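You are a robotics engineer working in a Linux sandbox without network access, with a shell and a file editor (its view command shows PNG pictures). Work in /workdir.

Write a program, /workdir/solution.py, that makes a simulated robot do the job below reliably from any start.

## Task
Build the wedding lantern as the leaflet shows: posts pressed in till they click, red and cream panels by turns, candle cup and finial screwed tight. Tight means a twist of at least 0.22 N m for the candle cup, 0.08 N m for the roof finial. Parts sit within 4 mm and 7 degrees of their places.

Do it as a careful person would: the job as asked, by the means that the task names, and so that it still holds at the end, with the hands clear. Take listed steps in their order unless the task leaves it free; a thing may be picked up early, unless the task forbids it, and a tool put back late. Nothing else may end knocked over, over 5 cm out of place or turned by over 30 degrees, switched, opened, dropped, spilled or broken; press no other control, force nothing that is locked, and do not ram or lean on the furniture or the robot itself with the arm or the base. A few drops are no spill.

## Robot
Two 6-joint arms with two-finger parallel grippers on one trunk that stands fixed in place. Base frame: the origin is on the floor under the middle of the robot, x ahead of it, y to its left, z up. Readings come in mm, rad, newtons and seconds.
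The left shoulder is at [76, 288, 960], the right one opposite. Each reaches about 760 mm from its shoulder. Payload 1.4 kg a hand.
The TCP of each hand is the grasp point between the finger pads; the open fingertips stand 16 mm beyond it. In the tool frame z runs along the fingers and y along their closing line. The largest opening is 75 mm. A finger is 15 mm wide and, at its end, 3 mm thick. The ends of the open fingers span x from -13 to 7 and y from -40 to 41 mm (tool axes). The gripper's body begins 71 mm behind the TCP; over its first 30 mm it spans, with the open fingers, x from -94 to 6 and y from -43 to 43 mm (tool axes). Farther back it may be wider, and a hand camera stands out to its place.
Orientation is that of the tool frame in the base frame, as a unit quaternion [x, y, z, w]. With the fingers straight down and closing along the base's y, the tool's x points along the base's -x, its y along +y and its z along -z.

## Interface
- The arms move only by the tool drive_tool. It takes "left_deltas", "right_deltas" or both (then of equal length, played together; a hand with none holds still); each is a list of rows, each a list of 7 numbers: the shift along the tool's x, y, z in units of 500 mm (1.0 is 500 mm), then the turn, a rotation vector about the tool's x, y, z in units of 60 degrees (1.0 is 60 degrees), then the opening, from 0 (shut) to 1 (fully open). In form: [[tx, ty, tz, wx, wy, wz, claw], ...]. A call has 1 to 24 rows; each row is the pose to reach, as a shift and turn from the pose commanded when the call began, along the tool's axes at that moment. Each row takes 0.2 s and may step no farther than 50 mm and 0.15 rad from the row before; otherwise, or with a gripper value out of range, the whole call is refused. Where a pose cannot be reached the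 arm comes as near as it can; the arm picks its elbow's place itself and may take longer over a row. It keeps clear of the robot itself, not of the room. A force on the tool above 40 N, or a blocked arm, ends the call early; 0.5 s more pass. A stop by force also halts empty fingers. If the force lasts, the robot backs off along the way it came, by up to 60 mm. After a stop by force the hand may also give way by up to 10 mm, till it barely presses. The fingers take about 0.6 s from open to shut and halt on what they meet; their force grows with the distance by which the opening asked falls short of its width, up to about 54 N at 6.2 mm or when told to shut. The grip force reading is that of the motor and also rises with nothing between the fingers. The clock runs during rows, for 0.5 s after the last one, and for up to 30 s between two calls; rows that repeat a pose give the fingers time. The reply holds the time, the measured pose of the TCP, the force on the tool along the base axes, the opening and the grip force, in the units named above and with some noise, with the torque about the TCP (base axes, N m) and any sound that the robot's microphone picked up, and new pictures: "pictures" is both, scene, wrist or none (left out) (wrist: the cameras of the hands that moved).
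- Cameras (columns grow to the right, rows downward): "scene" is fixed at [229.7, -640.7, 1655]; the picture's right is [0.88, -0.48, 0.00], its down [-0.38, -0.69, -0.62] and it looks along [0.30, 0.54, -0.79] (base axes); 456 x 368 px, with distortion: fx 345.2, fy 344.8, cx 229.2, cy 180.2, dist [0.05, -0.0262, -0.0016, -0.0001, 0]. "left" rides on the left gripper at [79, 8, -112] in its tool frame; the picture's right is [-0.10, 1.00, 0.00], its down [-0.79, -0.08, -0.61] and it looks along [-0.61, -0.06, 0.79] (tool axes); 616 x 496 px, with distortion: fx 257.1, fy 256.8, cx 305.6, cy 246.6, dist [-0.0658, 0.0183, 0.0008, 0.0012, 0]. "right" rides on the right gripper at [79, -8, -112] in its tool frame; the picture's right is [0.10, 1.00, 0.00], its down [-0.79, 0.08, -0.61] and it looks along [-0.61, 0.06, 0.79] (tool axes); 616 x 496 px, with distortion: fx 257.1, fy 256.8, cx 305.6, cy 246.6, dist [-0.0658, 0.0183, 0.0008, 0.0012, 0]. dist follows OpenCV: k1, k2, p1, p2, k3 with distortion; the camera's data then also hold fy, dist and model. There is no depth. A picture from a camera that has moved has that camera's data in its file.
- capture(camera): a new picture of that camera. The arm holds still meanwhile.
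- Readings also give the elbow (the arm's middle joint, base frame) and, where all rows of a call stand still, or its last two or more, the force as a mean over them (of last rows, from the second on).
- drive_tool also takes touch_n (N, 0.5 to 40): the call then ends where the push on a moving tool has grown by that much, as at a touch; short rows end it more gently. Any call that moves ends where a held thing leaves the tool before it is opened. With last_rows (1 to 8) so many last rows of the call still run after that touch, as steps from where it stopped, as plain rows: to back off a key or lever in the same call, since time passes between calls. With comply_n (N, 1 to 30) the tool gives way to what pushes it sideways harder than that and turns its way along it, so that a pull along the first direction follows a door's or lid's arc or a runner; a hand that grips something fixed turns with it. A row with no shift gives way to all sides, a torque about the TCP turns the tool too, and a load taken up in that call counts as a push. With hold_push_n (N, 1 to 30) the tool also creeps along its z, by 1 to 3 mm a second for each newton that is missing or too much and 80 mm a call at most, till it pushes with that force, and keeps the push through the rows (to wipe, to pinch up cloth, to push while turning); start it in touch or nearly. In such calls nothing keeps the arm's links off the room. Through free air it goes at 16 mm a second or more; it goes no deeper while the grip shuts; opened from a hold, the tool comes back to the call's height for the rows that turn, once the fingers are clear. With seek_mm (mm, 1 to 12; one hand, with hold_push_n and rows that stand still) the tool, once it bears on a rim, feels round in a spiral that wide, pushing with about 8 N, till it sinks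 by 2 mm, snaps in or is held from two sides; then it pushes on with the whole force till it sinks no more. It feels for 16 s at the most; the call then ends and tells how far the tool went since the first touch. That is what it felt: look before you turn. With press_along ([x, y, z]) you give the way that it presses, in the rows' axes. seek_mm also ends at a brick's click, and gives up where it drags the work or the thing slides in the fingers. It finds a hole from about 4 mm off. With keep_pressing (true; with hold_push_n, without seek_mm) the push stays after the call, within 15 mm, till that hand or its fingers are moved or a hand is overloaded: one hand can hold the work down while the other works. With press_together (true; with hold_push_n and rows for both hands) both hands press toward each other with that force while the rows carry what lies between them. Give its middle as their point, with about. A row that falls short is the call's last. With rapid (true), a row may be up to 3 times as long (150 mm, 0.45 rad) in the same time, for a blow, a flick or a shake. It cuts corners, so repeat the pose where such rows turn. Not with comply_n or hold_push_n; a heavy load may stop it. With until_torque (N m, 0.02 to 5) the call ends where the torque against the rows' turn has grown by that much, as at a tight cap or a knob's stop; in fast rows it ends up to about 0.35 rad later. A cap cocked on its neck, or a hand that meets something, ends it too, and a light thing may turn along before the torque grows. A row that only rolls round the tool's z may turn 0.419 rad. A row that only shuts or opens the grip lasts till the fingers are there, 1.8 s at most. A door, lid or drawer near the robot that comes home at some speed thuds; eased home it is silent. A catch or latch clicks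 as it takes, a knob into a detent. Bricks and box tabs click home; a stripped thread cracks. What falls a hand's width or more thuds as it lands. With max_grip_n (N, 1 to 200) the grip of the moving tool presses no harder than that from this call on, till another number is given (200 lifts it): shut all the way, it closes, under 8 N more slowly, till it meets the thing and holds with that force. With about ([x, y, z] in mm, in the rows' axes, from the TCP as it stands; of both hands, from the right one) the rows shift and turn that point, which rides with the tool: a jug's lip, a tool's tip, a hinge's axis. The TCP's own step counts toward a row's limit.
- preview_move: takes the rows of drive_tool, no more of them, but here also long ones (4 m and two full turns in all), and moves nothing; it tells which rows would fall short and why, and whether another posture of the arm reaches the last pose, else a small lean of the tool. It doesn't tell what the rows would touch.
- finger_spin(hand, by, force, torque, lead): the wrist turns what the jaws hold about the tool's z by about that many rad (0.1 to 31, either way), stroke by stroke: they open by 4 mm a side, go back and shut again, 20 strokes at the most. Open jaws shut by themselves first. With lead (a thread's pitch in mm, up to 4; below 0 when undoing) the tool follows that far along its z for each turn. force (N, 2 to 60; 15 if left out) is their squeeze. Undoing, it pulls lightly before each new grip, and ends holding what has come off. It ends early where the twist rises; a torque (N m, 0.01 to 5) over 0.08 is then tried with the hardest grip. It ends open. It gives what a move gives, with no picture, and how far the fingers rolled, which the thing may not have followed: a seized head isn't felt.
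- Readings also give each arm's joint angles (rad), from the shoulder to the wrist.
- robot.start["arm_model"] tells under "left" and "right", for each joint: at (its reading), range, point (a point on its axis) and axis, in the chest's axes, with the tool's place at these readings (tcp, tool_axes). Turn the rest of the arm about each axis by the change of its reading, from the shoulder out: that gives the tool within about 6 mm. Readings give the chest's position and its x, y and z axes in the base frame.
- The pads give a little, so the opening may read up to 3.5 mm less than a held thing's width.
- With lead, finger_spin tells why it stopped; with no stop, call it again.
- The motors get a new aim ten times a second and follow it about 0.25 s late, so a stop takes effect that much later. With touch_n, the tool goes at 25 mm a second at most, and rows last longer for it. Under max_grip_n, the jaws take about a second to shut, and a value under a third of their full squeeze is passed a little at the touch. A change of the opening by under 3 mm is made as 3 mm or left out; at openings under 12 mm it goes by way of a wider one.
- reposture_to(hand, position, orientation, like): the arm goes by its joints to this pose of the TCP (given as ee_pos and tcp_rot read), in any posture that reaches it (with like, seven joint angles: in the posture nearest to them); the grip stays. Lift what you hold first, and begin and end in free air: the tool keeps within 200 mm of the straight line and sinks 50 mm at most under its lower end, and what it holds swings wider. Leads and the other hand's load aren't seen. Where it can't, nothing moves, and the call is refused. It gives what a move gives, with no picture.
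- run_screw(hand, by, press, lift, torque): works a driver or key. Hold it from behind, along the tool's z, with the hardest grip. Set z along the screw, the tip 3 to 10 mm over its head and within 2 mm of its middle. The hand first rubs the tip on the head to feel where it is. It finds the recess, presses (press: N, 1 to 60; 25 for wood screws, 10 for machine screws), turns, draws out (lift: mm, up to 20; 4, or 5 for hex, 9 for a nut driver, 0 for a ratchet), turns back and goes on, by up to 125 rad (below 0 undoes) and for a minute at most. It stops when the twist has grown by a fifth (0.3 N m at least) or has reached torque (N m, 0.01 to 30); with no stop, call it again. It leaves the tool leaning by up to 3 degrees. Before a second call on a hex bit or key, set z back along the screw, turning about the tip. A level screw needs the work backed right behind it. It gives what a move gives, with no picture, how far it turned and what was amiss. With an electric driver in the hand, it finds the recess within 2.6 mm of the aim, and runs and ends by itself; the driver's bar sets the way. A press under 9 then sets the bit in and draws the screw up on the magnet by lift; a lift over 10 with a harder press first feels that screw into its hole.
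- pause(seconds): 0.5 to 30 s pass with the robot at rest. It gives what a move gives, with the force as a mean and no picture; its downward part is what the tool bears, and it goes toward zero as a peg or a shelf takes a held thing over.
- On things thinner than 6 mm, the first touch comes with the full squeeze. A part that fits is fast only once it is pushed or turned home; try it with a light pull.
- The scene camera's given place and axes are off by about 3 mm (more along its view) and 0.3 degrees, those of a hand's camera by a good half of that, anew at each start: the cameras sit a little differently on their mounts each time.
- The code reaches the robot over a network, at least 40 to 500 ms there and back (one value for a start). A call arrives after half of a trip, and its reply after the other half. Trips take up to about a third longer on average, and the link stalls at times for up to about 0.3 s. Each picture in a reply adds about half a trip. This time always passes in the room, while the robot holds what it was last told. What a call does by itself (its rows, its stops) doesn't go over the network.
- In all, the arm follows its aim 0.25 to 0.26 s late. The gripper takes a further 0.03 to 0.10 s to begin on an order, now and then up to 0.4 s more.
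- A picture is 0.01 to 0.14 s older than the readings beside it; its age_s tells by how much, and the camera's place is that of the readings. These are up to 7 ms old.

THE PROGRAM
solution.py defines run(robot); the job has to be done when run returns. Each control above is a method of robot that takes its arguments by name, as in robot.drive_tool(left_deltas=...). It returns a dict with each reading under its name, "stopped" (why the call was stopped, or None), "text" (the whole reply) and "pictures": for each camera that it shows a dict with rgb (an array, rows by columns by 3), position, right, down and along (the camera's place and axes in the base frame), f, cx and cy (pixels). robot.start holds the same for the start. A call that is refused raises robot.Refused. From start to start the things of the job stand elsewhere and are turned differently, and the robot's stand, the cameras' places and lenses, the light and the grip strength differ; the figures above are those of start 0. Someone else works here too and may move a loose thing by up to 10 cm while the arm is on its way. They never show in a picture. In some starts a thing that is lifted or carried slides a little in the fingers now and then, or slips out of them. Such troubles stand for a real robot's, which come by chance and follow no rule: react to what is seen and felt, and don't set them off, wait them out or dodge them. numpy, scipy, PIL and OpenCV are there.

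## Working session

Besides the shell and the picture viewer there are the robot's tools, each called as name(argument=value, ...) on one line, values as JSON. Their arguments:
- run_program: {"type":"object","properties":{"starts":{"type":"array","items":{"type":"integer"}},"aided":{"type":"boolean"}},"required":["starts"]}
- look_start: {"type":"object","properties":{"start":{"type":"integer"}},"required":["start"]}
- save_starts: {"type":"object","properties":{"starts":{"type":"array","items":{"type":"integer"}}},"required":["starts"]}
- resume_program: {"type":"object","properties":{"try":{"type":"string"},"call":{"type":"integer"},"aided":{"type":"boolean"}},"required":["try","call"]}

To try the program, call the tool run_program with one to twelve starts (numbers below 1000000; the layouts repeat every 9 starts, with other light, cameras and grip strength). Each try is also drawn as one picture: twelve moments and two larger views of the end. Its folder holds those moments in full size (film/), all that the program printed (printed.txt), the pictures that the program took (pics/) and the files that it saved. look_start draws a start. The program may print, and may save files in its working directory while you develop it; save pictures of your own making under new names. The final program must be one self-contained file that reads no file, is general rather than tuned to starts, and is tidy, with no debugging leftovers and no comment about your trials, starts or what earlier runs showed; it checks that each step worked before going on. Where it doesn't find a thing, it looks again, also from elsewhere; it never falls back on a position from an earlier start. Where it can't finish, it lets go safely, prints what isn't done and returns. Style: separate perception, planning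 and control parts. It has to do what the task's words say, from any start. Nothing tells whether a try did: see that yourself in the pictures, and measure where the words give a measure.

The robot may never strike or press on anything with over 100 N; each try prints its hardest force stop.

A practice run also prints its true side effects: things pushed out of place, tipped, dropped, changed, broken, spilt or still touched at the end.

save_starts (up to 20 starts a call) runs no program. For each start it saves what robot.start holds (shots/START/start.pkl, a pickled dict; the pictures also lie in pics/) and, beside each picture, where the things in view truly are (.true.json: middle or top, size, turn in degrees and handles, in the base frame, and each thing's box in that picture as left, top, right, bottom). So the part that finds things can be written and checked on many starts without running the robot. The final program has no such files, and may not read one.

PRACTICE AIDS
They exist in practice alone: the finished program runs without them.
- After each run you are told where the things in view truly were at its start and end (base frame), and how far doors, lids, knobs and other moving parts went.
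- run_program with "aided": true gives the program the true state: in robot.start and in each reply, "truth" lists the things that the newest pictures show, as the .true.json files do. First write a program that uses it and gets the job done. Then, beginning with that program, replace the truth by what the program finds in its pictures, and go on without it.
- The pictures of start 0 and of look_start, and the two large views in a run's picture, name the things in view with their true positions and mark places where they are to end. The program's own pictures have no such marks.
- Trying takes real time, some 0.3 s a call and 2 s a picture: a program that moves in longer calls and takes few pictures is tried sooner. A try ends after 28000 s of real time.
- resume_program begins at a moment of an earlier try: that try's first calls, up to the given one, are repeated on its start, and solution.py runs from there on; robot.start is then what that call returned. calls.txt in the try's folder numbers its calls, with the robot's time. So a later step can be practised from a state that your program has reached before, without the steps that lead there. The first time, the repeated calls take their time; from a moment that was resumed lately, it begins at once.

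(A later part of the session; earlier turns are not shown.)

```bash
cd /workdir; ls; wc -l src/*; cat src/a_geometry.py src/b_shapes.py
```

```text
dev
pics
runs
shots
solution.py
src
src_bak1
src_bak2
src_bak3
start0
view
   185 src/a_geometry.py
   238 src/b_shapes.py
   316 src/c_belief.py
   425 src/d_vision.py
   369 src/e_planning.py
   175 src/f_control.py
   377 src/g_job.py
  2085 total
"""Builds the wedding lantern: deck, candle cup, candle, posts, panels, crown, roof and finial.

The readings of the arms are off by degrees, so one Kalman filter holds the errors of the
arms and cameras together with the poses of all parts, and every picture refines it by fitting
the parts' edges. Units are mm, rad and N. Poses are 4 x 4 matrices; twists are (turn, shift).
"""
import contextlib
import dataclasses
import functools
import itertools
import math

import cv2
import numpy as np
from scipy.linalg import block_diag
from scipy.sparse.csgraph import dijkstra
from scipy.spatial import ConvexHull
from scipy.spatial.transform import Rotation

# ======================================================================================
# Geometry
# ======================================================================================

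DEG = np.pi / 180
X, Y, Z = np.eye(3)


def turn(vector):
    """The rotation matrix of a rotation vector."""
    return cv2.Rodrigues(np.asarray(vector, float))[0]


def turn_vector(matrix):
    return Rotation.from_matrix(matrix[:3, :3]).as_rotvec()


def pose(rotation=np.eye(3), place=(0, 0, 0)):
    result = np.eye(4)
    result[:3, :3], result[:3, 3] = rotation, place
    return result


def level(x=0.0, y=0.0, z=0.0, yaw=0.0):
    """An upright pose."""
    return pose(turn(Z * yaw), (x, y, z))


def shifted(start, shift):
    return pose(start[:3, :3], start[:3, 3] + shift)


def inverse(transform):
    back = transform[:3, :3].T
    return pose(back, -back @ transform[:3, 3])


def apply(transform, points):
    return np.asarray(points, float) @ transform[:3, :3].T + transform[:3, 3]


def adjoint(transform):
    """Carries a twist from the axes of a pose to those of its parent."""
    rotation = transform[:3, :3]
    result = np.zeros((6, 6))
    result[:3, :3] = result[3:, 3:] = rotation
    result[3:, :3] = np.cross(transform[:3, 3], rotation.T).T
    return result


def between(first, second, share):
    """The pose at a share of the straight way from one pose to another."""
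    rotation = turn(turn_vector(first)) @ turn(turn_vector(inverse(first) @ second) * share)
    return pose(rotation, first[:3, 3] + (second - first)[:3, 3] * share)


def unit(vectors):
    return vectors / np.maximum(np.linalg.norm(vectors, axis=-1, keepdims=True), 1e-12)


def wrap(angle, period=2 * np.pi):
    return (angle + period / 2) % period - period / 2


def yaw_of(transform):
    return np.arctan2(transform[1, 0], transform[0, 0])


def tilt_of(transform):
    return np.arccos(np.clip(transform[2, 2], -1, 1))


def ring(radius, z, count=20):
    angles = np.arange(count) * 2 * np.pi / count
    return np.c_[radius * np.cos(angles), radius * np.sin(angles), np.full(count, float(z))]


def box(xs, ys, zs):
    return np.array(list(itertools.product(xs, ys, zs)), float)


# ======================================================================================
# Arm kinematics
# ======================================================================================

SIDES = ("left", "right")
SHOULDER = {"left": np.array([60.0, 300, 960]), "right": np.array([60.0, -300, 960])}
MIRROR = {"left": -1, "right": 1}
JOINT_LOW = np.array([-2.583, -1.536, 0.45, -1.536, 0.035, -2.059])
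JOINT_HIGH = np.array([3.019, 2.059, 3.054, 1.536, 3.107, 2.059])
SHOULDER_STEP, UPPER_ARM, FOREARM, WRIST_STEP = 20.0, 264.0, (245.0, 60.0), 74.0
TCP_FROM_WRIST = np.array([44.0, 0, 166.3])
TOOL_IN_FLANGE = turn(Y * np.pi / 2)
PAD = np.array([0.0, 0, 9])                             # the point of the pads that is put on a thing
FULL_OPENING = 75.0
STIFFNESS = np.array([250, 250, 250, 10, 10, 10.0])     # of the joints, N m per rad


def joint_frames(side, angles):
    """The frames of the six joints and of the tool, and the joints' axes."""
    mirror = MIRROR[side]
    chain = ((SHOULDER[side], Z * mirror, 0), (X * SHOULDER_STEP, Y, 0),
             (Z * UPPER_ARM, Y, np.pi / 2), ((FOREARM[0], 0, FOREARM[1]), Y, 0),
             (X * WRIST_STEP, -Z * mirror, np.pi / 2), ((0, 0, 0), X * mirror, 0))
    frame, frames, axes = np.eye(4), [], []
    for (step, axis, zero), angle in zip(chain, angles):
        frame = frame @ pose(turn(axis * (angle - zero)), step)
        frames.append(frame)
        axes.append(frame[:3, :3] @ axis)
    frames.append(frame @ pose(TOOL_IN_FLANGE, TOOL_IN_FLANGE @ TCP_FROM_WRIST))
    return np.array(frames), np.array(axes)


def tool_pose(side, angles):
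    return joint_frames(side, angles)[0][-1]


def joint_angles(side, tool):
    """The elbow-up joint angles for a tool pose, or None where it is too far away."""
    mirror = MIRROR[side]
    wrist = apply(tool, -TCP_FROM_WRIST) - SHOULDER[side]
    azimuth = np.arctan2(wrist[1], wrist[0])
    flange = turn(-Z * azimuth) @ tool[:3, :3] @ TOOL_IN_FLANGE.T
    dip = np.arctan2(-flange[2, 0], flange[0, 0])
    swing = np.arcsin(np.clip(flange[1, 0], -1, 1))
    rest = (turn(Y * dip) @ turn(Z * swing)).T @ flange
    out = np.hypot(wrist[0], wrist[1]) - SHOULDER_STEP - WRIST_STEP * np.cos(dip)
    up = wrist[2] + WRIST_STEP * np.sin(dip)
    forearm = np.hypot(*FOREARM)
    cosine = (out ** 2 + up ** 2 - UPPER_ARM ** 2 - forearm ** 2) / (2 * UPPER_ARM * forearm)
    if abs(cosine) > 1:
        return None
    bend = np.arccos(cosine)
    lean = np.arctan2(out, up) - np.arctan2(forearm * np.sin(bend), UPPER_ARM + forearm * cosine)
    elbow = bend + np.arctan2(FOREARM[1], FOREARM[0])
    return np.array([mirror * azimuth, lean, elbow, dip - lean - elbow + np.pi / 2,
                     np.pi / 2 - mirror * swing, mirror * np.arctan2(rest[2, 1], rest[1, 1])])


def joint_margin(angles):
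    """How far the nearest joint is from its limit."""
    if angles is None:
        return -1.0
    return min((angles - JOINT_LOW).min(), (JOINT_HIGH - angles).min())


def pushing(side, tool, force, point):
    """The command that makes the soft joints push with a force at a point while the tool stays put."""
    angles = joint_angles(side, tool)
    if angles is None:
        return tool
    frames, axes = joint_frames(side, angles)
    torques = (np.cross(point - frames[:6, :3, 3], force) * axes).sum(1) / 1000
    return tool_pose(side, np.clip(angles + torques / STIFFNESS, JOINT_LOW, JOINT_HIGH))


def hand_pose(place, heading, pitch):
    """A tool pose with a level closing line and the fingers pitched from down toward a heading."""
    return pose(turn(Z * heading) @ turn(Y * (np.pi - pitch)), place)


def bearing(side, place):
    """The direction from a shoulder to a place."""
    return np.arctan2(place[1] - SHOULDER[side][1], place[0] - SHOULDER[side][0])


# ======================================================================================
# Shapes of the parts and of the robot
# ======================================================================================

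TABLE_Z = 740.0
FOOT_TOP, STUD_TOP = 30.0, 71.0
DECK_TOP, HUB_TOP, HOLE_RING, SLOT_RING = 18.0, 33.0, 58.0, 50.23
CUP_TOP, CUP_FLOOR = 29.0, 15.0
POST_FOOT, POST_SHOULDER, POST_TOP = 12.0, 116.5, 128.0
PANEL_TOP, SLOT_DEPTH = 116.0, 13.0
PANEL_SLOTS = (0, 2, 4, 1, 3, 5)        # of the three red panels, then of the three cream ones
CROWN_SEAT, CROWN_TOP = 123.5, 16.0
ROOF_SEAT, ROOF_HUB_TOP, ROOF_STUD_TOP = 7.5, 55.5, 64.0
RACK_TOP = 26.0


class Shape:
    """What a thing looks like (edges, outlines of cones, coloured spots) and the room it takes."""

    def __init__(self, period=0.0, thin=np.zeros(3)):
        self.period = period            # the turn after which it looks the same; 0 if round
        self.thin = thin                # the axes along which it is too thin for its size to tell its distance
        self.edges, self.cones, self.spots, self.solids = [], [], [], []
        self.cloud, self.middle, self.radius = np.zeros((0, 3)), np.zeros(3), 0.0

    def line(self, start, end, count, dark=False, faint=False):
        """A straight edge. Dark: its left side, seen from above, is the darker. Faint: it may not show."""
        start, end = np.array(start, float), np.array(end, float)
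        for share in np.arange(1, count + 1) / (count + 1):
            self.edges.append(np.r_[start + share * (end - start), unit(end - start), dark, faint])
        return self

    def loop(self, corners, count, **kind):
        for start, end in zip(corners, np.roll(corners, -1, 0)):
            self.line(start, end, count, **kind)
        return self

    def circle(self, radius, z, count, middle=(0, 0), dark=False, faint=False):
        for x, y, _ in ring(1, 0, count):
            self.edges.append([middle[0] + radius * x, middle[1] + radius * y, z, -y, x, 0, dark, faint])
        return self

    def cone(self, low_radius, low, high_radius, high, count):
        self.cones.append((low_radius, low, high_radius, high, count))
        sides = 12 if max(low_radius, high_radius) < 8 else 24
        return self.solid(np.r_[ring(low_radius, low, sides), ring(high_radius, high, sides)])

    def solid(self, corners):
        """A convex body, kept as its planes and as points along its ridges."""
        corners = np.array(corners, float)
        hull = ConvexHull(corners)
        self.solids.append(np.unique(np.round(hull.equations, 5), axis=0))
        points = [corners]
        for face, (triangle, others) in enumerate(zip(hull.simplices, hull.neighbors)):
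            for corner, other in enumerate(others):
                if other > face and hull.equations[face, :3] @ hull.equations[other, :3] < 0.999:
                    start, end = corners[np.delete(triangle, corner)]
                    points.append(np.linspace(start, end, int(np.linalg.norm(end - start) / 8) + 2))
        cloud = np.vstack([self.cloud] + points)
        self.cloud = cloud[np.unique(np.round(cloud / 3), axis=0, return_index=True)[1]]
        self.middle = (cloud.min(0) + cloud.max(0)) / 2
        self.radius = np.linalg.norm(cloud - self.middle, axis=1).max()
        return self

    def paint(self, colour, points):
        """Spots that show a colour from wherever the thing is seen."""
        self.spots.append((colour, np.array(points, float).reshape(-1, 3)))
        return self

    def outline(self, eye):
        """Rows of point, direction, dark and faint for the edges as seen from a place."""
        rows = list(self.edges)
        for low_radius, low, high_radius, high, count in self.cones:
            slope = (high_radius - low_radius) / (high - low)
            cosine = (low_radius + slope * (eye[2] - low)) / max(np.hypot(eye[0], eye[1]), 1e-6)
            for sign in (-1, 1) if abs(cosine) < 1 else ():
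                angle = np.arctan2(eye[1], eye[0]) + sign * np.arccos(cosine)
                outward = np.array([np.cos(angle), np.sin(angle), 0])
                start, end = outward * low_radius + Z * low, outward * high_radius + Z * high
                rows += Shape().line(start, end, count).edges
        return np.array(rows)

    def hides(self, eye, points, grown, spare):
        """Which points lie behind this shape, grown a little, by more than a spare distance."""
        lengths = np.linalg.norm(points - eye, axis=1)
        rays = (points - eye) / lengths[:, None]
        hidden = np.zeros(len(points), bool)
        near = np.linalg.norm(np.cross(rays, self.middle - eye), axis=1) < self.radius + grown
        for planes in self.solids if near.any() else ():
            slopes = rays[near] @ planes[:, :3].T
            cuts = (grown - planes[:, :3] @ eye - planes[:, 3]) / np.where(slopes, slopes, 1e-9)
            enters = np.where(slopes < 0, cuts, 0).max(1)
            leaves = np.where(slopes >= 0, cuts, np.inf).min(1)
            hidden[near] |= (enters < leaves) & (enters < lengths[near] - spare)
        return hidden

    def distance(self, points, limit):
        """The least distance of the points from this shape, up to a limit; below 0 inside it."""
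        points = points[np.linalg.norm(points - self.middle, axis=1) < self.radius + limit]
        if not len(points):
            return limit
        return min([limit] + [(points @ planes[:, :3].T + planes[:, 3]).max(1).min()
                              for planes in self.solids])


def foot_shape():
    shape = Shape().circle(68, 4, 48).circle(68, 0, 48)
    shape.solid(np.r_[ring(67.8, 0, 48), ring(67.8, 4, 48), ring(28, 12, 48)])
    shape.circle(34, FOOT_TOP, 32, faint=True).cone(23, 21, 34, FOOT_TOP, 0).cone(28, 12, 23, 21, 0)
    shape.cone(3.9, FOOT_TOP, 3.9, STUD_TOP, 8).circle(3.9, STUD_TOP, 8).circle(3.9, FOOT_TOP, 8)
    shape.paint("grey", ring(60, 5, 12)).paint("grey", ring(22, FOOT_TOP, 6))
    return shape.paint("brass", [Z * 45, Z * 60]).paint("table", ring(84, 0, 12))


def deck_shape():
    shape = Shape(np.pi / 3).loop(ring(74, DECK_TOP, 6), 10).loop(ring(74, 0, 6), 8)
    shape.solid(np.r_[ring(74, 0, 6), ring(74, DECK_TOP, 6)])
    for index, hole in enumerate(ring(HOLE_RING, 0, 6)):
        shape.circle(4.4, DECK_TOP, 8, hole, dark=True)
        slot = apply(slot_pose(index), box((-2.8, 2.8), (-20.5, 20.5), [SLOT_DEPTH]))
        shape.line(slot[2], slot[3], 6, dark=True).line(slot[1], slot[0], 6, dark=True)
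    shape.circle(16.2, HUB_TOP, 24).circle(16.2, DECK_TOP, 24).circle(4.4, HUB_TOP, 8, dark=True)
    shape.cone(16.2, DECK_TOP, 16.2, HUB_TOP, 3)
    shape.paint("dark wood", ring(58, DECK_TOP, 12)).paint("dark wood", ring(38, DECK_TOP, 6))
    return shape.paint("brass", ring(10, HUB_TOP, 6)).paint("table", ring(92, 0, 12))


def hole_pose(index):
    """Where a post sits in the deck."""
    return level(yaw=index * np.pi / 3) @ level(HOLE_RING, 0, DECK_TOP - POST_FOOT + 0.5)


def slot_pose(index):
    """Where a panel sits in the deck; its x points outward."""
    return level(yaw=(index + 0.5) * np.pi / 3) @ level(SLOT_RING, 0, DECK_TOP - SLOT_DEPTH)


def cup_shape():
    shape = Shape().circle(20, CUP_TOP, 32).circle(16.2, CUP_TOP, 32, faint=True).circle(18.7, 12, 32, faint=True)
    shape.cone(19.8, 17, 20, CUP_TOP, 4).cone(18.7, 12, 19.8, 17, 1).circle(11.7, 0, 20).cone(11.7, 0, 11.7, 12, 2)
    shape.paint("brass", ring(15, 26, 8)).paint("brass", Z * 18)
    return shape.paint("table", ring(36, 14, 8))


def candle_shape():
    shape = Shape().circle(15.5, 0, 24).circle(15.4, 38, 24).cone(15.5, 0, 15.4, 38, 6)
    shape.cone(1.8, 38, 3.8, 45, 1).cone(3.8, 45, 0.5, 56, 3)
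    shape.paint("white", np.r_[ring(9, 10, 4), ring(9, 24, 4)])
    return shape.paint("table", ring(40, 15, 8))


def finial_shape():
    shape = Shape().circle(12, 0, 24).circle(12, 15, 24, faint=True).cone(12, 0, 12, 15, 5)
    shape.cone(12, 15, 4, 20, 0).cone(4, 20, 7, 26, 0).cone(7, 26, 5.6, 30, 1).cone(5.6, 30, 0.5, 35.5, 2)
    shape.paint("brass", ring(7, 9, 6)).paint("brass", Z * 22)
    return shape.paint("table", ring(24, 6, 8))


def post_shape():
    shape = Shape(thin=X + Y).cone(1.7, 0, 3.8, 4, 2).cone(3.8, 4, 3.8, POST_FOOT, 3).circle(1.7, 0, 12)
    shape.cone(6.4, POST_FOOT, 6.4, 25, 3).cone(5.9, 25, 6.4, 46, 3).cone(6.4, 46, 6.4, POST_SHOULDER, 10)
    shape.circle(6.4, POST_FOOT, 16).circle(6.4, 27, 12, faint=True).circle(6.4, POST_SHOULDER, 12)
    shape.cone(3, POST_SHOULDER, 3, 122.5, 1).cone(3, 122.5, 1, POST_TOP, 2).circle(1, POST_TOP, 6)
    return shape.paint("dark wood", np.outer(np.linspace(25, 105, 6), Z))


def panel_shape(colour):
    corners = box((-2.5, 2.5), (-20, 20), (0, PANEL_TOP))
    shape = Shape(np.pi, thin=X).solid(corners).loop(corners[[1, 5, 7, 3]], 5).loop(corners[[0, 4, 6, 2]], 5)
    for low in (0, 2, 4, 6):
        shape.line(corners[low], corners[low + 1], 12)
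    return shape.paint(colour, box([0], (-10, 10), (35, 55, 80, 100)))


def crown_shape():
    outer, inner = ring(74, 0, 6), ring(46, 0, 6)
    shape = Shape(np.pi / 3).loop(outer, 8).loop(outer + Z * CROWN_TOP, 10)
    shape.loop(inner, 5).loop(inner + Z * CROWN_TOP, 8)
    for index, hole in enumerate(ring(HOLE_RING, 0, 6)):
        shape.circle(4.3, CROWN_TOP, 8, hole, dark=True)
        wall = np.r_[outer[[index - 1, index]], inner[[index - 1, index]]]
        shape.solid(np.r_[wall, wall + Z * CROWN_TOP])
    shape.paint("dark wood", ring(56, 12, 12)).paint("table", ring(14, 8, 5))
    return shape.paint("table", ring(92, 0, 12))


def roof_shape():
    rim, eaves, waist, neck = ring(84, 9, 6), ring(84, 12.5, 6), ring(46, 22, 6), ring(15, 40, 6)
    shape = Shape(np.pi / 3).loop(eaves, 10).solid(np.r_[rim, eaves, waist]).solid(np.r_[waist, neck])
    shape.circle(13, ROOF_HUB_TOP, 20).circle(13, 40, 20).cone(13, 40, 13, ROOF_HUB_TOP, 4)
    shape.cone(3.3, ROOF_HUB_TOP, 3.3, ROOF_STUD_TOP, 2).circle(3.3, ROOF_STUD_TOP, 8)
    shape.solid(np.r_[ring(44, 0, 6), ring(44, 9, 6)])
    shape.paint("red", ring(62, 17, 13)).paint("red", ring(38, 26, 7))
    return shape.paint("brass", ring(5, 50, 3)).paint("table", ring(98, 4, 12))


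def rack_shape():
    corners = box((-155, 155), (-60, 60), (0, RACK_TOP))
    shape = Shape(2 * np.pi).solid(corners).loop(corners[[1, 5, 7, 3]], 14).loop(corners[[0, 4, 6, 2]], 10)
    for low in (0, 2, 4, 6):
        shape.line(corners[low], corners[low + 1], 2)
    shape.paint("light wood", box(np.linspace(-148, 148, 9), (-53, 10, 54), [RACK_TOP]))
    shape.paint("table", box(np.linspace(-140, 140, 5), (-85, 85), [10]))
    shape.paint("table", box((-180, 180), (-40, 0, 40), [10]))
    for index in range(6):
        shape.paint("dark wood", apply(post_in_rack(index), [Z * 90]))
        shape.paint("red" if index < 3 else "white", apply(panel_in_rack(index), [Z * 95]))
    return shape


def post_in_rack(index):
    return level(54 * index - 135, 44, RACK_TOP - POST_FOOT)


def panel_in_rack(index):
    return level(54 * index - 135, -27, 5)


@functools.cache
def gripper_shape(width):
    """The fingers at an opening, the gripper's body and its camera, in the tool frame."""
    shape = Shape()
    finger = np.array([[5, 0, 16], [-5, 0, 16], [5, 3, 16], [-5, 3, 16], [-20, 0, 0], [8, 8, -5],
                       [7, 0, -66], [7, 23, -60], [-42, 0, -42], [-42, 12, -42]], float)
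    root = box((-44, 7), (0, 22), (-78, -60))
    for sign in (-1, 1):
        for part in (finger, root):
            shape.solid((part + Y * width / 2) * [1, sign, 1])
    shape.solid(box((-94, 6), (-44, 44), (-101, -71)))
    return shape.solid(np.r_[ring(34, -101, 12), ring(34, -190, 12)] - X * TCP_FROM_WRIST[0])


CAMERA_SHAPE = Shape().solid(box((68, 108), (-28, 28), (-142, -106))).solid(box((-10, 80), (-14, 14), (-160, -130)))
LINK_SHAPES = {1: Shape().solid(box((-42, 42), (-42, 42), (-40, UPPER_ARM + 40))),
               2: Shape().solid(box((-40, FOREARM[0] + 35), (-40, 40), (-10, FOREARM[1] + 40))),
               3: Shape().solid(box((-35, WRIST_STEP + 38), (-45, 45), (-45, 75)))}
```

```bash
cd /workdir; cat src/c_belief.py
```

```text
# ======================================================================================
# Perception: what is believed about the robot and the parts
# ======================================================================================

def spread(tilt, yaw, across, up):
    """Standard deviations of a twist; the angles are given in degrees."""
    return np.array([tilt * DEG, tilt * DEG, yaw * DEG, across, across, up])


class Belief:
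    """The joint covariance of all frames."""

    def __init__(self):
        self.frames, self.covariance = [], np.zeros((0, 0))

    def add(self, frame, deviations):
        self.frames.append(frame)
        start = len(self.covariance)
        self.covariance = block_diag(self.covariance, np.diag(np.square(deviations)))
        return np.arange(start, len(self.covariance))

    def shift(self, step):
        for frame in self.frames:
            frame.shift(step[frame.slots])

    def means(self):
        return [frame.mean.copy() for frame in self.frames]

    def restore(self, means):
        for frame, mean in zip(self.frames, means):
            frame.mean = mean.copy()

    @contextlib.contextmanager
    def on_trial(self):
        """Whatever is learnt inside this block is forgotten after it."""
        means, covariance = self.means(), self.covariance.copy()
        yield
        self.restore(means)
        self.covariance = covariance

    def gain(self, jacobian, information, noise):
        """The Kalman gain for a measurement given by its information, blurred by a noise."""
        cross = self.covariance @ jacobian.T
        return cross @ np.linalg.inv(np.eye(len(noise)) + information @ (jacobian @ cross + noise))

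    def sharpen(self, jacobian, information, noise):
        change = self.gain(jacobian, information, noise) @ information @ jacobian @ self.covariance
        self.covariance -= (change + change.T) / 2

    def measure(self, jacobian, residual, deviations):
        """Takes in a direct measurement."""
        information, noise = np.diag(1 / np.square(deviations)), np.zeros((len(residual),) * 2)
        self.shift(self.gain(jacobian, information, noise) @ information @ residual)
        self.sharpen(jacobian, information, noise)


class Frame:
    """A frame with an uncertain pose in its parent, or in the room where it has none."""

    def __init__(self, belief, parent, mean, deviations):
        self.belief, self.parent, self.mean = belief, parent, mean
        self.slots = belief.add(self, deviations)

    @property
    def pose(self):
        return self.parent.pose @ self.mean if self.parent else self.mean

    @property
    def place(self):
        return self.pose[:3, 3]

    def parent_twist(self):
        return self.parent.twist() if self.parent else np.zeros((6, len(self.belief.covariance)))

    def twist(self):
        """How this frame moves in the room with each of the belief's unknowns."""
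        result = self.parent_twist()
        result[:, self.slots] += adjoint(self.pose)
        return result

    def twist_against(self, other):
        """How this frame moves against another one, in its own axes."""
        return adjoint(inverse(self.pose)) @ (self.twist() - other.twist())

    def shift(self, step):
        self.mean = self.mean @ pose(turn(step[:3]), step[3:])

    def rides_on(self, other):
        return self is other or (self.parent is not None and self.parent.rides_on(other))

    def loosen(self, deviations, about=np.eye(4)):
        """Allows for an unseen small motion, given in the axes of a pose in this frame."""
        root = adjoint(about) * deviations
        self.belief.covariance[np.ix_(self.slots, self.slots)] += root @ root.T

    def put(self, parent, mean, deviations):
        """Forgets the old pose."""
        self.parent, self.mean = parent, mean
        self.belief.covariance[self.slots] = self.belief.covariance[:, self.slots] = 0
        self.loosen(deviations)

    def attach(self, parent):
        """Lets the frame ride on another parent from now on, without moving it."""
        where, before = self.pose, self.twist()
        self.parent, self.mean = parent, inverse(parent.pose) @ where if parent else where
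        change = np.eye(len(self.belief.covariance))
        change[self.slots] = adjoint(inverse(where)) @ (before - self.parent_twist())
        self.belief.covariance = change @ self.belief.covariance @ change.T


class Arm(Frame):
    """The true tool frame of an arm.

    Its unknowns are the joints' offsets, their sag under gravity, a part of the joints' error
    that changes as they move, shifts at the shoulder and at the tool, and the play of the first
    joint: half its width, and where in it the arm now lies.
    """

    OFFSET, SAG, DRIFT, BASE, TIP = slice(0, 6), slice(6, 12), slice(12, 18), slice(18, 21), slice(21, 24)
    PLAY, SLACK = 24, 25
    STRETCHED = 50 * DEG                    # with a straighter elbow the readings are less to be trusted
    DRIFT_SIZE = np.array([0.08, 0.15, 0.2, 0.3, 0.25, 0.25]) * DEG

    def __init__(self, belief, trunk, side):
        deviations = np.r_[np.array([1, 2, 2, 3, 2, 2]) * DEG, np.array([0, 1, 1, 1, 0.5, 0.5]) * DEG,
                           self.DRIFT_SIZE, [2.0] * 3, [1.0] * 3, 0.04 * DEG, 0.15 * DEG]
        super().__init__(belief, trunk, np.r_[np.zeros(24), 0.19 * DEG, 0], deviations)
        self.side, self.reading, self.angles, self.width = side, None, None, FULL_OPENING
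        self.motor = None                   # the last angle of the first joint's motor
        self.cached = None, None

    def read(self, reply):
        side = self.side
        self.reading = pose(Rotation.from_quat(reply[f"{side}_tcp_rot"]).as_matrix(), reply[f"{side}_ee_pos"])
        angles = joint_angles(side, self.reading)
        rough = np.delete(reply[f"{side}_joint angles"], 2)
        if angles is None or np.abs(angles - rough).max() > 0.02:
            angles = rough
        if self.angles is not None:
            travel = np.abs(angles - self.angles)
            self.drift(np.exp(-travel / 0.6 - travel.max() / 3), min(travel.max() * 10, 0.08))
            self.take_up_play(angles[0])
            stretch = min(angles[2], self.STRETCHED) - min(self.angles[2], self.STRETCHED)
            slots = self.slots[self.BASE]
            self.belief.covariance[slots, slots] += (np.array([0.35, 0.35, 0.2]) * stretch / DEG) ** 2
        self.angles, self.motor, self.width = angles, angles[0], reply[f"{side}_width"]
        self.cached = None, None

    def take_up_play(self, motor):
        """Follows the first joint's motor, which drags the arm along only at the ends of the play.

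        After a long step the arm coasts on, to anywhere in the play.
        """
        step, self.motor = motor - self.motor, motor
        play, slack, covariance = self.slots[self.PLAY], self.slots[self.SLACK], self.belief.covariance
        self.mean[self.SLACK] -= step
        if abs(step) > DEG:
            self.mean[self.SLACK] = covariance[slack] = covariance[:, slack] = 0
            covariance[slack, slack] = self.mean[self.PLAY] ** 2
        elif abs(self.mean[self.SLACK]) > abs(self.mean[self.PLAY]) + 0.05 * DEG:
            sign = np.sign(self.mean[self.SLACK])
            self.mean[self.SLACK] = sign * self.mean[self.PLAY]
            covariance[slack] = sign * covariance[play]
            covariance[:, slack] = sign * covariance[:, play]
        covariance[slack, slack] += min(abs(step), 0.05 * DEG) ** 2

    def drift(self, kept, jitter):
        slots, covariance = self.slots[self.DRIFT], self.belief.covariance
        self.mean[self.DRIFT] *= kept
        covariance[slots] *= kept[:, None]
        covariance[:, slots] *= kept
        covariance[slots, slots] += (1 - kept ** 2 + jitter) * self.DRIFT_SIZE ** 2

    def allow_for_contact(self):
        """An arm that bears on something bends more than its motors tell."""
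        slots = self.slots[self.DRIFT]
        self.belief.covariance[slots, slots] += (3 * self.DRIFT_SIZE) ** 2

    def shift(self, step):
        self.mean = self.mean + step

    def gravity(self, angles):
        """The hand's weight as a torque on each joint, in units of a 300 mm lever."""
        frames, axes = joint_frames(self.side, angles)
        levers = apply(frames[-1], (-44, 0, -110)) - frames[:6, :3, 3]
        return (np.cross(levers, -Z) * axes).sum(1) / 300

    def joint_error(self, angles):
        error = self.mean[self.OFFSET] + self.mean[self.SAG] * self.gravity(angles) + self.mean[self.DRIFT]
        error[0] += self.mean[self.SLACK]
        return error

    def chain(self, angles):
        """The true frames and axes of the joints, on the trunk, at these readings."""
        frames, axes = joint_frames(self.side, angles + self.joint_error(angles))
        frames[:, :3, 3] += self.mean[self.BASE]
        frames[-1] = frames[-1] @ level(*self.mean[self.TIP])
        return frames, axes

    def present_chain(self):
        if self.cached[0] != self.mean.tobytes():
            frames, axes = self.chain(self.angles)
            frames[-1] = frames[-1] @ inverse(tool_pose(self.side, self.angles)) @ self.reading
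            self.cached = self.mean.tobytes(), (frames, axes, self.gravity(self.angles))
        return self.cached[1]

    @property
    def pose(self):
        return self.parent.pose @ self.present_chain()[0][-1]

    def twist(self):
        frames, axes, gravity = self.present_chain()
        joints = np.c_[axes, np.cross(frames[:6, :3, 3], axes)].T
        own = np.c_[joints, joints * gravity, joints, np.eye(6)[:, 3:], adjoint(frames[-1])[:, 3:],
                    np.zeros(6), joints[:, 0]]
        result = self.parent.twist()
        result[:, self.slots] += adjoint(self.parent.pose) @ own
        return result

    def angles_for(self, target):
        """The joint readings at which the tool truly has this pose, or None."""
        local = shifted(inverse(self.parent.pose) @ target @ level(*-self.mean[self.TIP]), -self.mean[self.BASE])
        true = joint_angles(self.side, local)
        if true is None:
            return None
        angles = true - self.joint_error(true - self.mean[self.OFFSET])
        step = angles[0] - self.angles[0]
        if abs(step) > 0.03 * DEG:
            angles[0] += self.mean[self.SLACK] + np.sign(step) * abs(self.mean[self.PLAY]) * (abs(step) < DEG)
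        return angles

    def bodies(self, angles=None, width=None):
        """The gripper, its camera and the links as pairs of shape and pose."""
        frames = self.parent.pose @ (self.present_chain() if angles is None else self.chain(angles))[0]
        gripper = gripper_shape(round(self.width if width is None else width))
        links = [(shape, frames[joint]) for joint, shape in LINK_SHAPES.items()]
        return [(gripper, frames[-1]), (CAMERA_SHAPE, frames[-1])] + links


class Thing(Frame):
    """A part of the lantern, or the rack. It counts only once it has been found."""

    def __init__(self, belief, name, shape):
        super().__init__(belief, None, np.eye(4), np.zeros(6))
        self.name, self.shape, self.found = name, shape, False

    @property
    def root(self):
        """The lowest thing of those that this one stands on."""
        return self.parent.root if isinstance(self.parent, Thing) else self


def camera_pose(picture):
    axes = np.array([picture["right"], picture["down"], picture["along"]], float).T
    return pose(Rotation.from_matrix(axes).as_matrix(), picture["position"])


class World:
    """The arms, the cameras and the parts."""

    def __init__(self, start):
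        belief = self.belief = Belief()
        trunk = Frame(belief, None, np.eye(4), spread(0.5, 0.3, 5, 3))
        self.arms = {side: Arm(belief, trunk, side) for side in SIDES}
        self.read(start)
        self.cameras = {"scene": Frame(belief, None, camera_pose(start["pictures"]["scene"]), spread(0.3, 0.3, 3, 5))}
        for side, arm in self.arms.items():
            mount = inverse(arm.reading) @ camera_pose(start["pictures"][side])
            self.cameras[side] = Frame(belief, arm, mount, spread(0.25, 0.25, 1.3, 1.8))
        self.things = []
        self.rack, self.foot = self.add("rack", rack_shape()), self.add("foot", foot_shape())
        self.deck, self.roof = self.add("deck", deck_shape()), self.add("roof", roof_shape())
        self.crown, self.cup = self.add("crown", crown_shape()), self.add("candle cup", cup_shape())
        self.candle, self.finial = self.add("candle", candle_shape()), self.add("finial", finial_shape())
        self.loose = list(self.things)
        self.posts = [self.add(f"post {index + 1}", post_shape()) for index in range(6)]
        self.panels = [self.add(f"{name} panel {index + 1}", panel_shape(colour))
                       for name, colour in (("red", "red"), ("cream", "white")) for index in range(3)]
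        for index, (post, panel) in enumerate(zip(self.posts, self.panels)):
            post.put(self.rack, post_in_rack(index), spread(0.4, 0, 0.4, 0.2))
            panel.put(self.rack, panel_in_rack(index), spread(0.4, 0.4, 0.4, 0.2))

    def add(self, name, shape):
        self.things.append(Thing(self.belief, name, shape))
        return self.things[-1]

    def read(self, reply):
        for arm in self.arms.values():
            arm.read(reply)

    def known(self):
        return [thing for thing in self.things if thing.found]

    def load_of(self, carrier):
        """The carrier, if it is a part, and all that rides on it."""
        return [thing for thing in self.things if thing.rides_on(carrier)]

    def lose(self, thing):
        for rider in self.load_of(thing):
            rider.found = False


def take_hold(arm, thing, grip):
    """Lets a thing ride on a hand, centred between the pads."""
    thing.attach(arm)
    thing.loosen(np.array([1.0 * DEG, 1.0 * DEG, 1.0 * DEG, 0.5, 1.5, 0.3]), grip)
    tool, held = inverse(thing.mean @ grip), [0, 2, 4]
    link = adjoint(inverse(grip)) @ thing.twist_against(arm)
    arm.belief.measure(link[held], np.r_[turn_vector(tool), tool[:3, 3]][held], np.array([0.3 * DEG, 0.5 * DEG, 0.3]))


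def allow_for_slip(thing, size=1.0):
    """A held thing can swing and slide between the pads."""
    thing.loosen(size * np.array([0.1 * DEG, 1.0 * DEG, 0.1 * DEG, 0.5, 0.05, 0.5]), inverse(thing.mean) @ level(*PAD))
```

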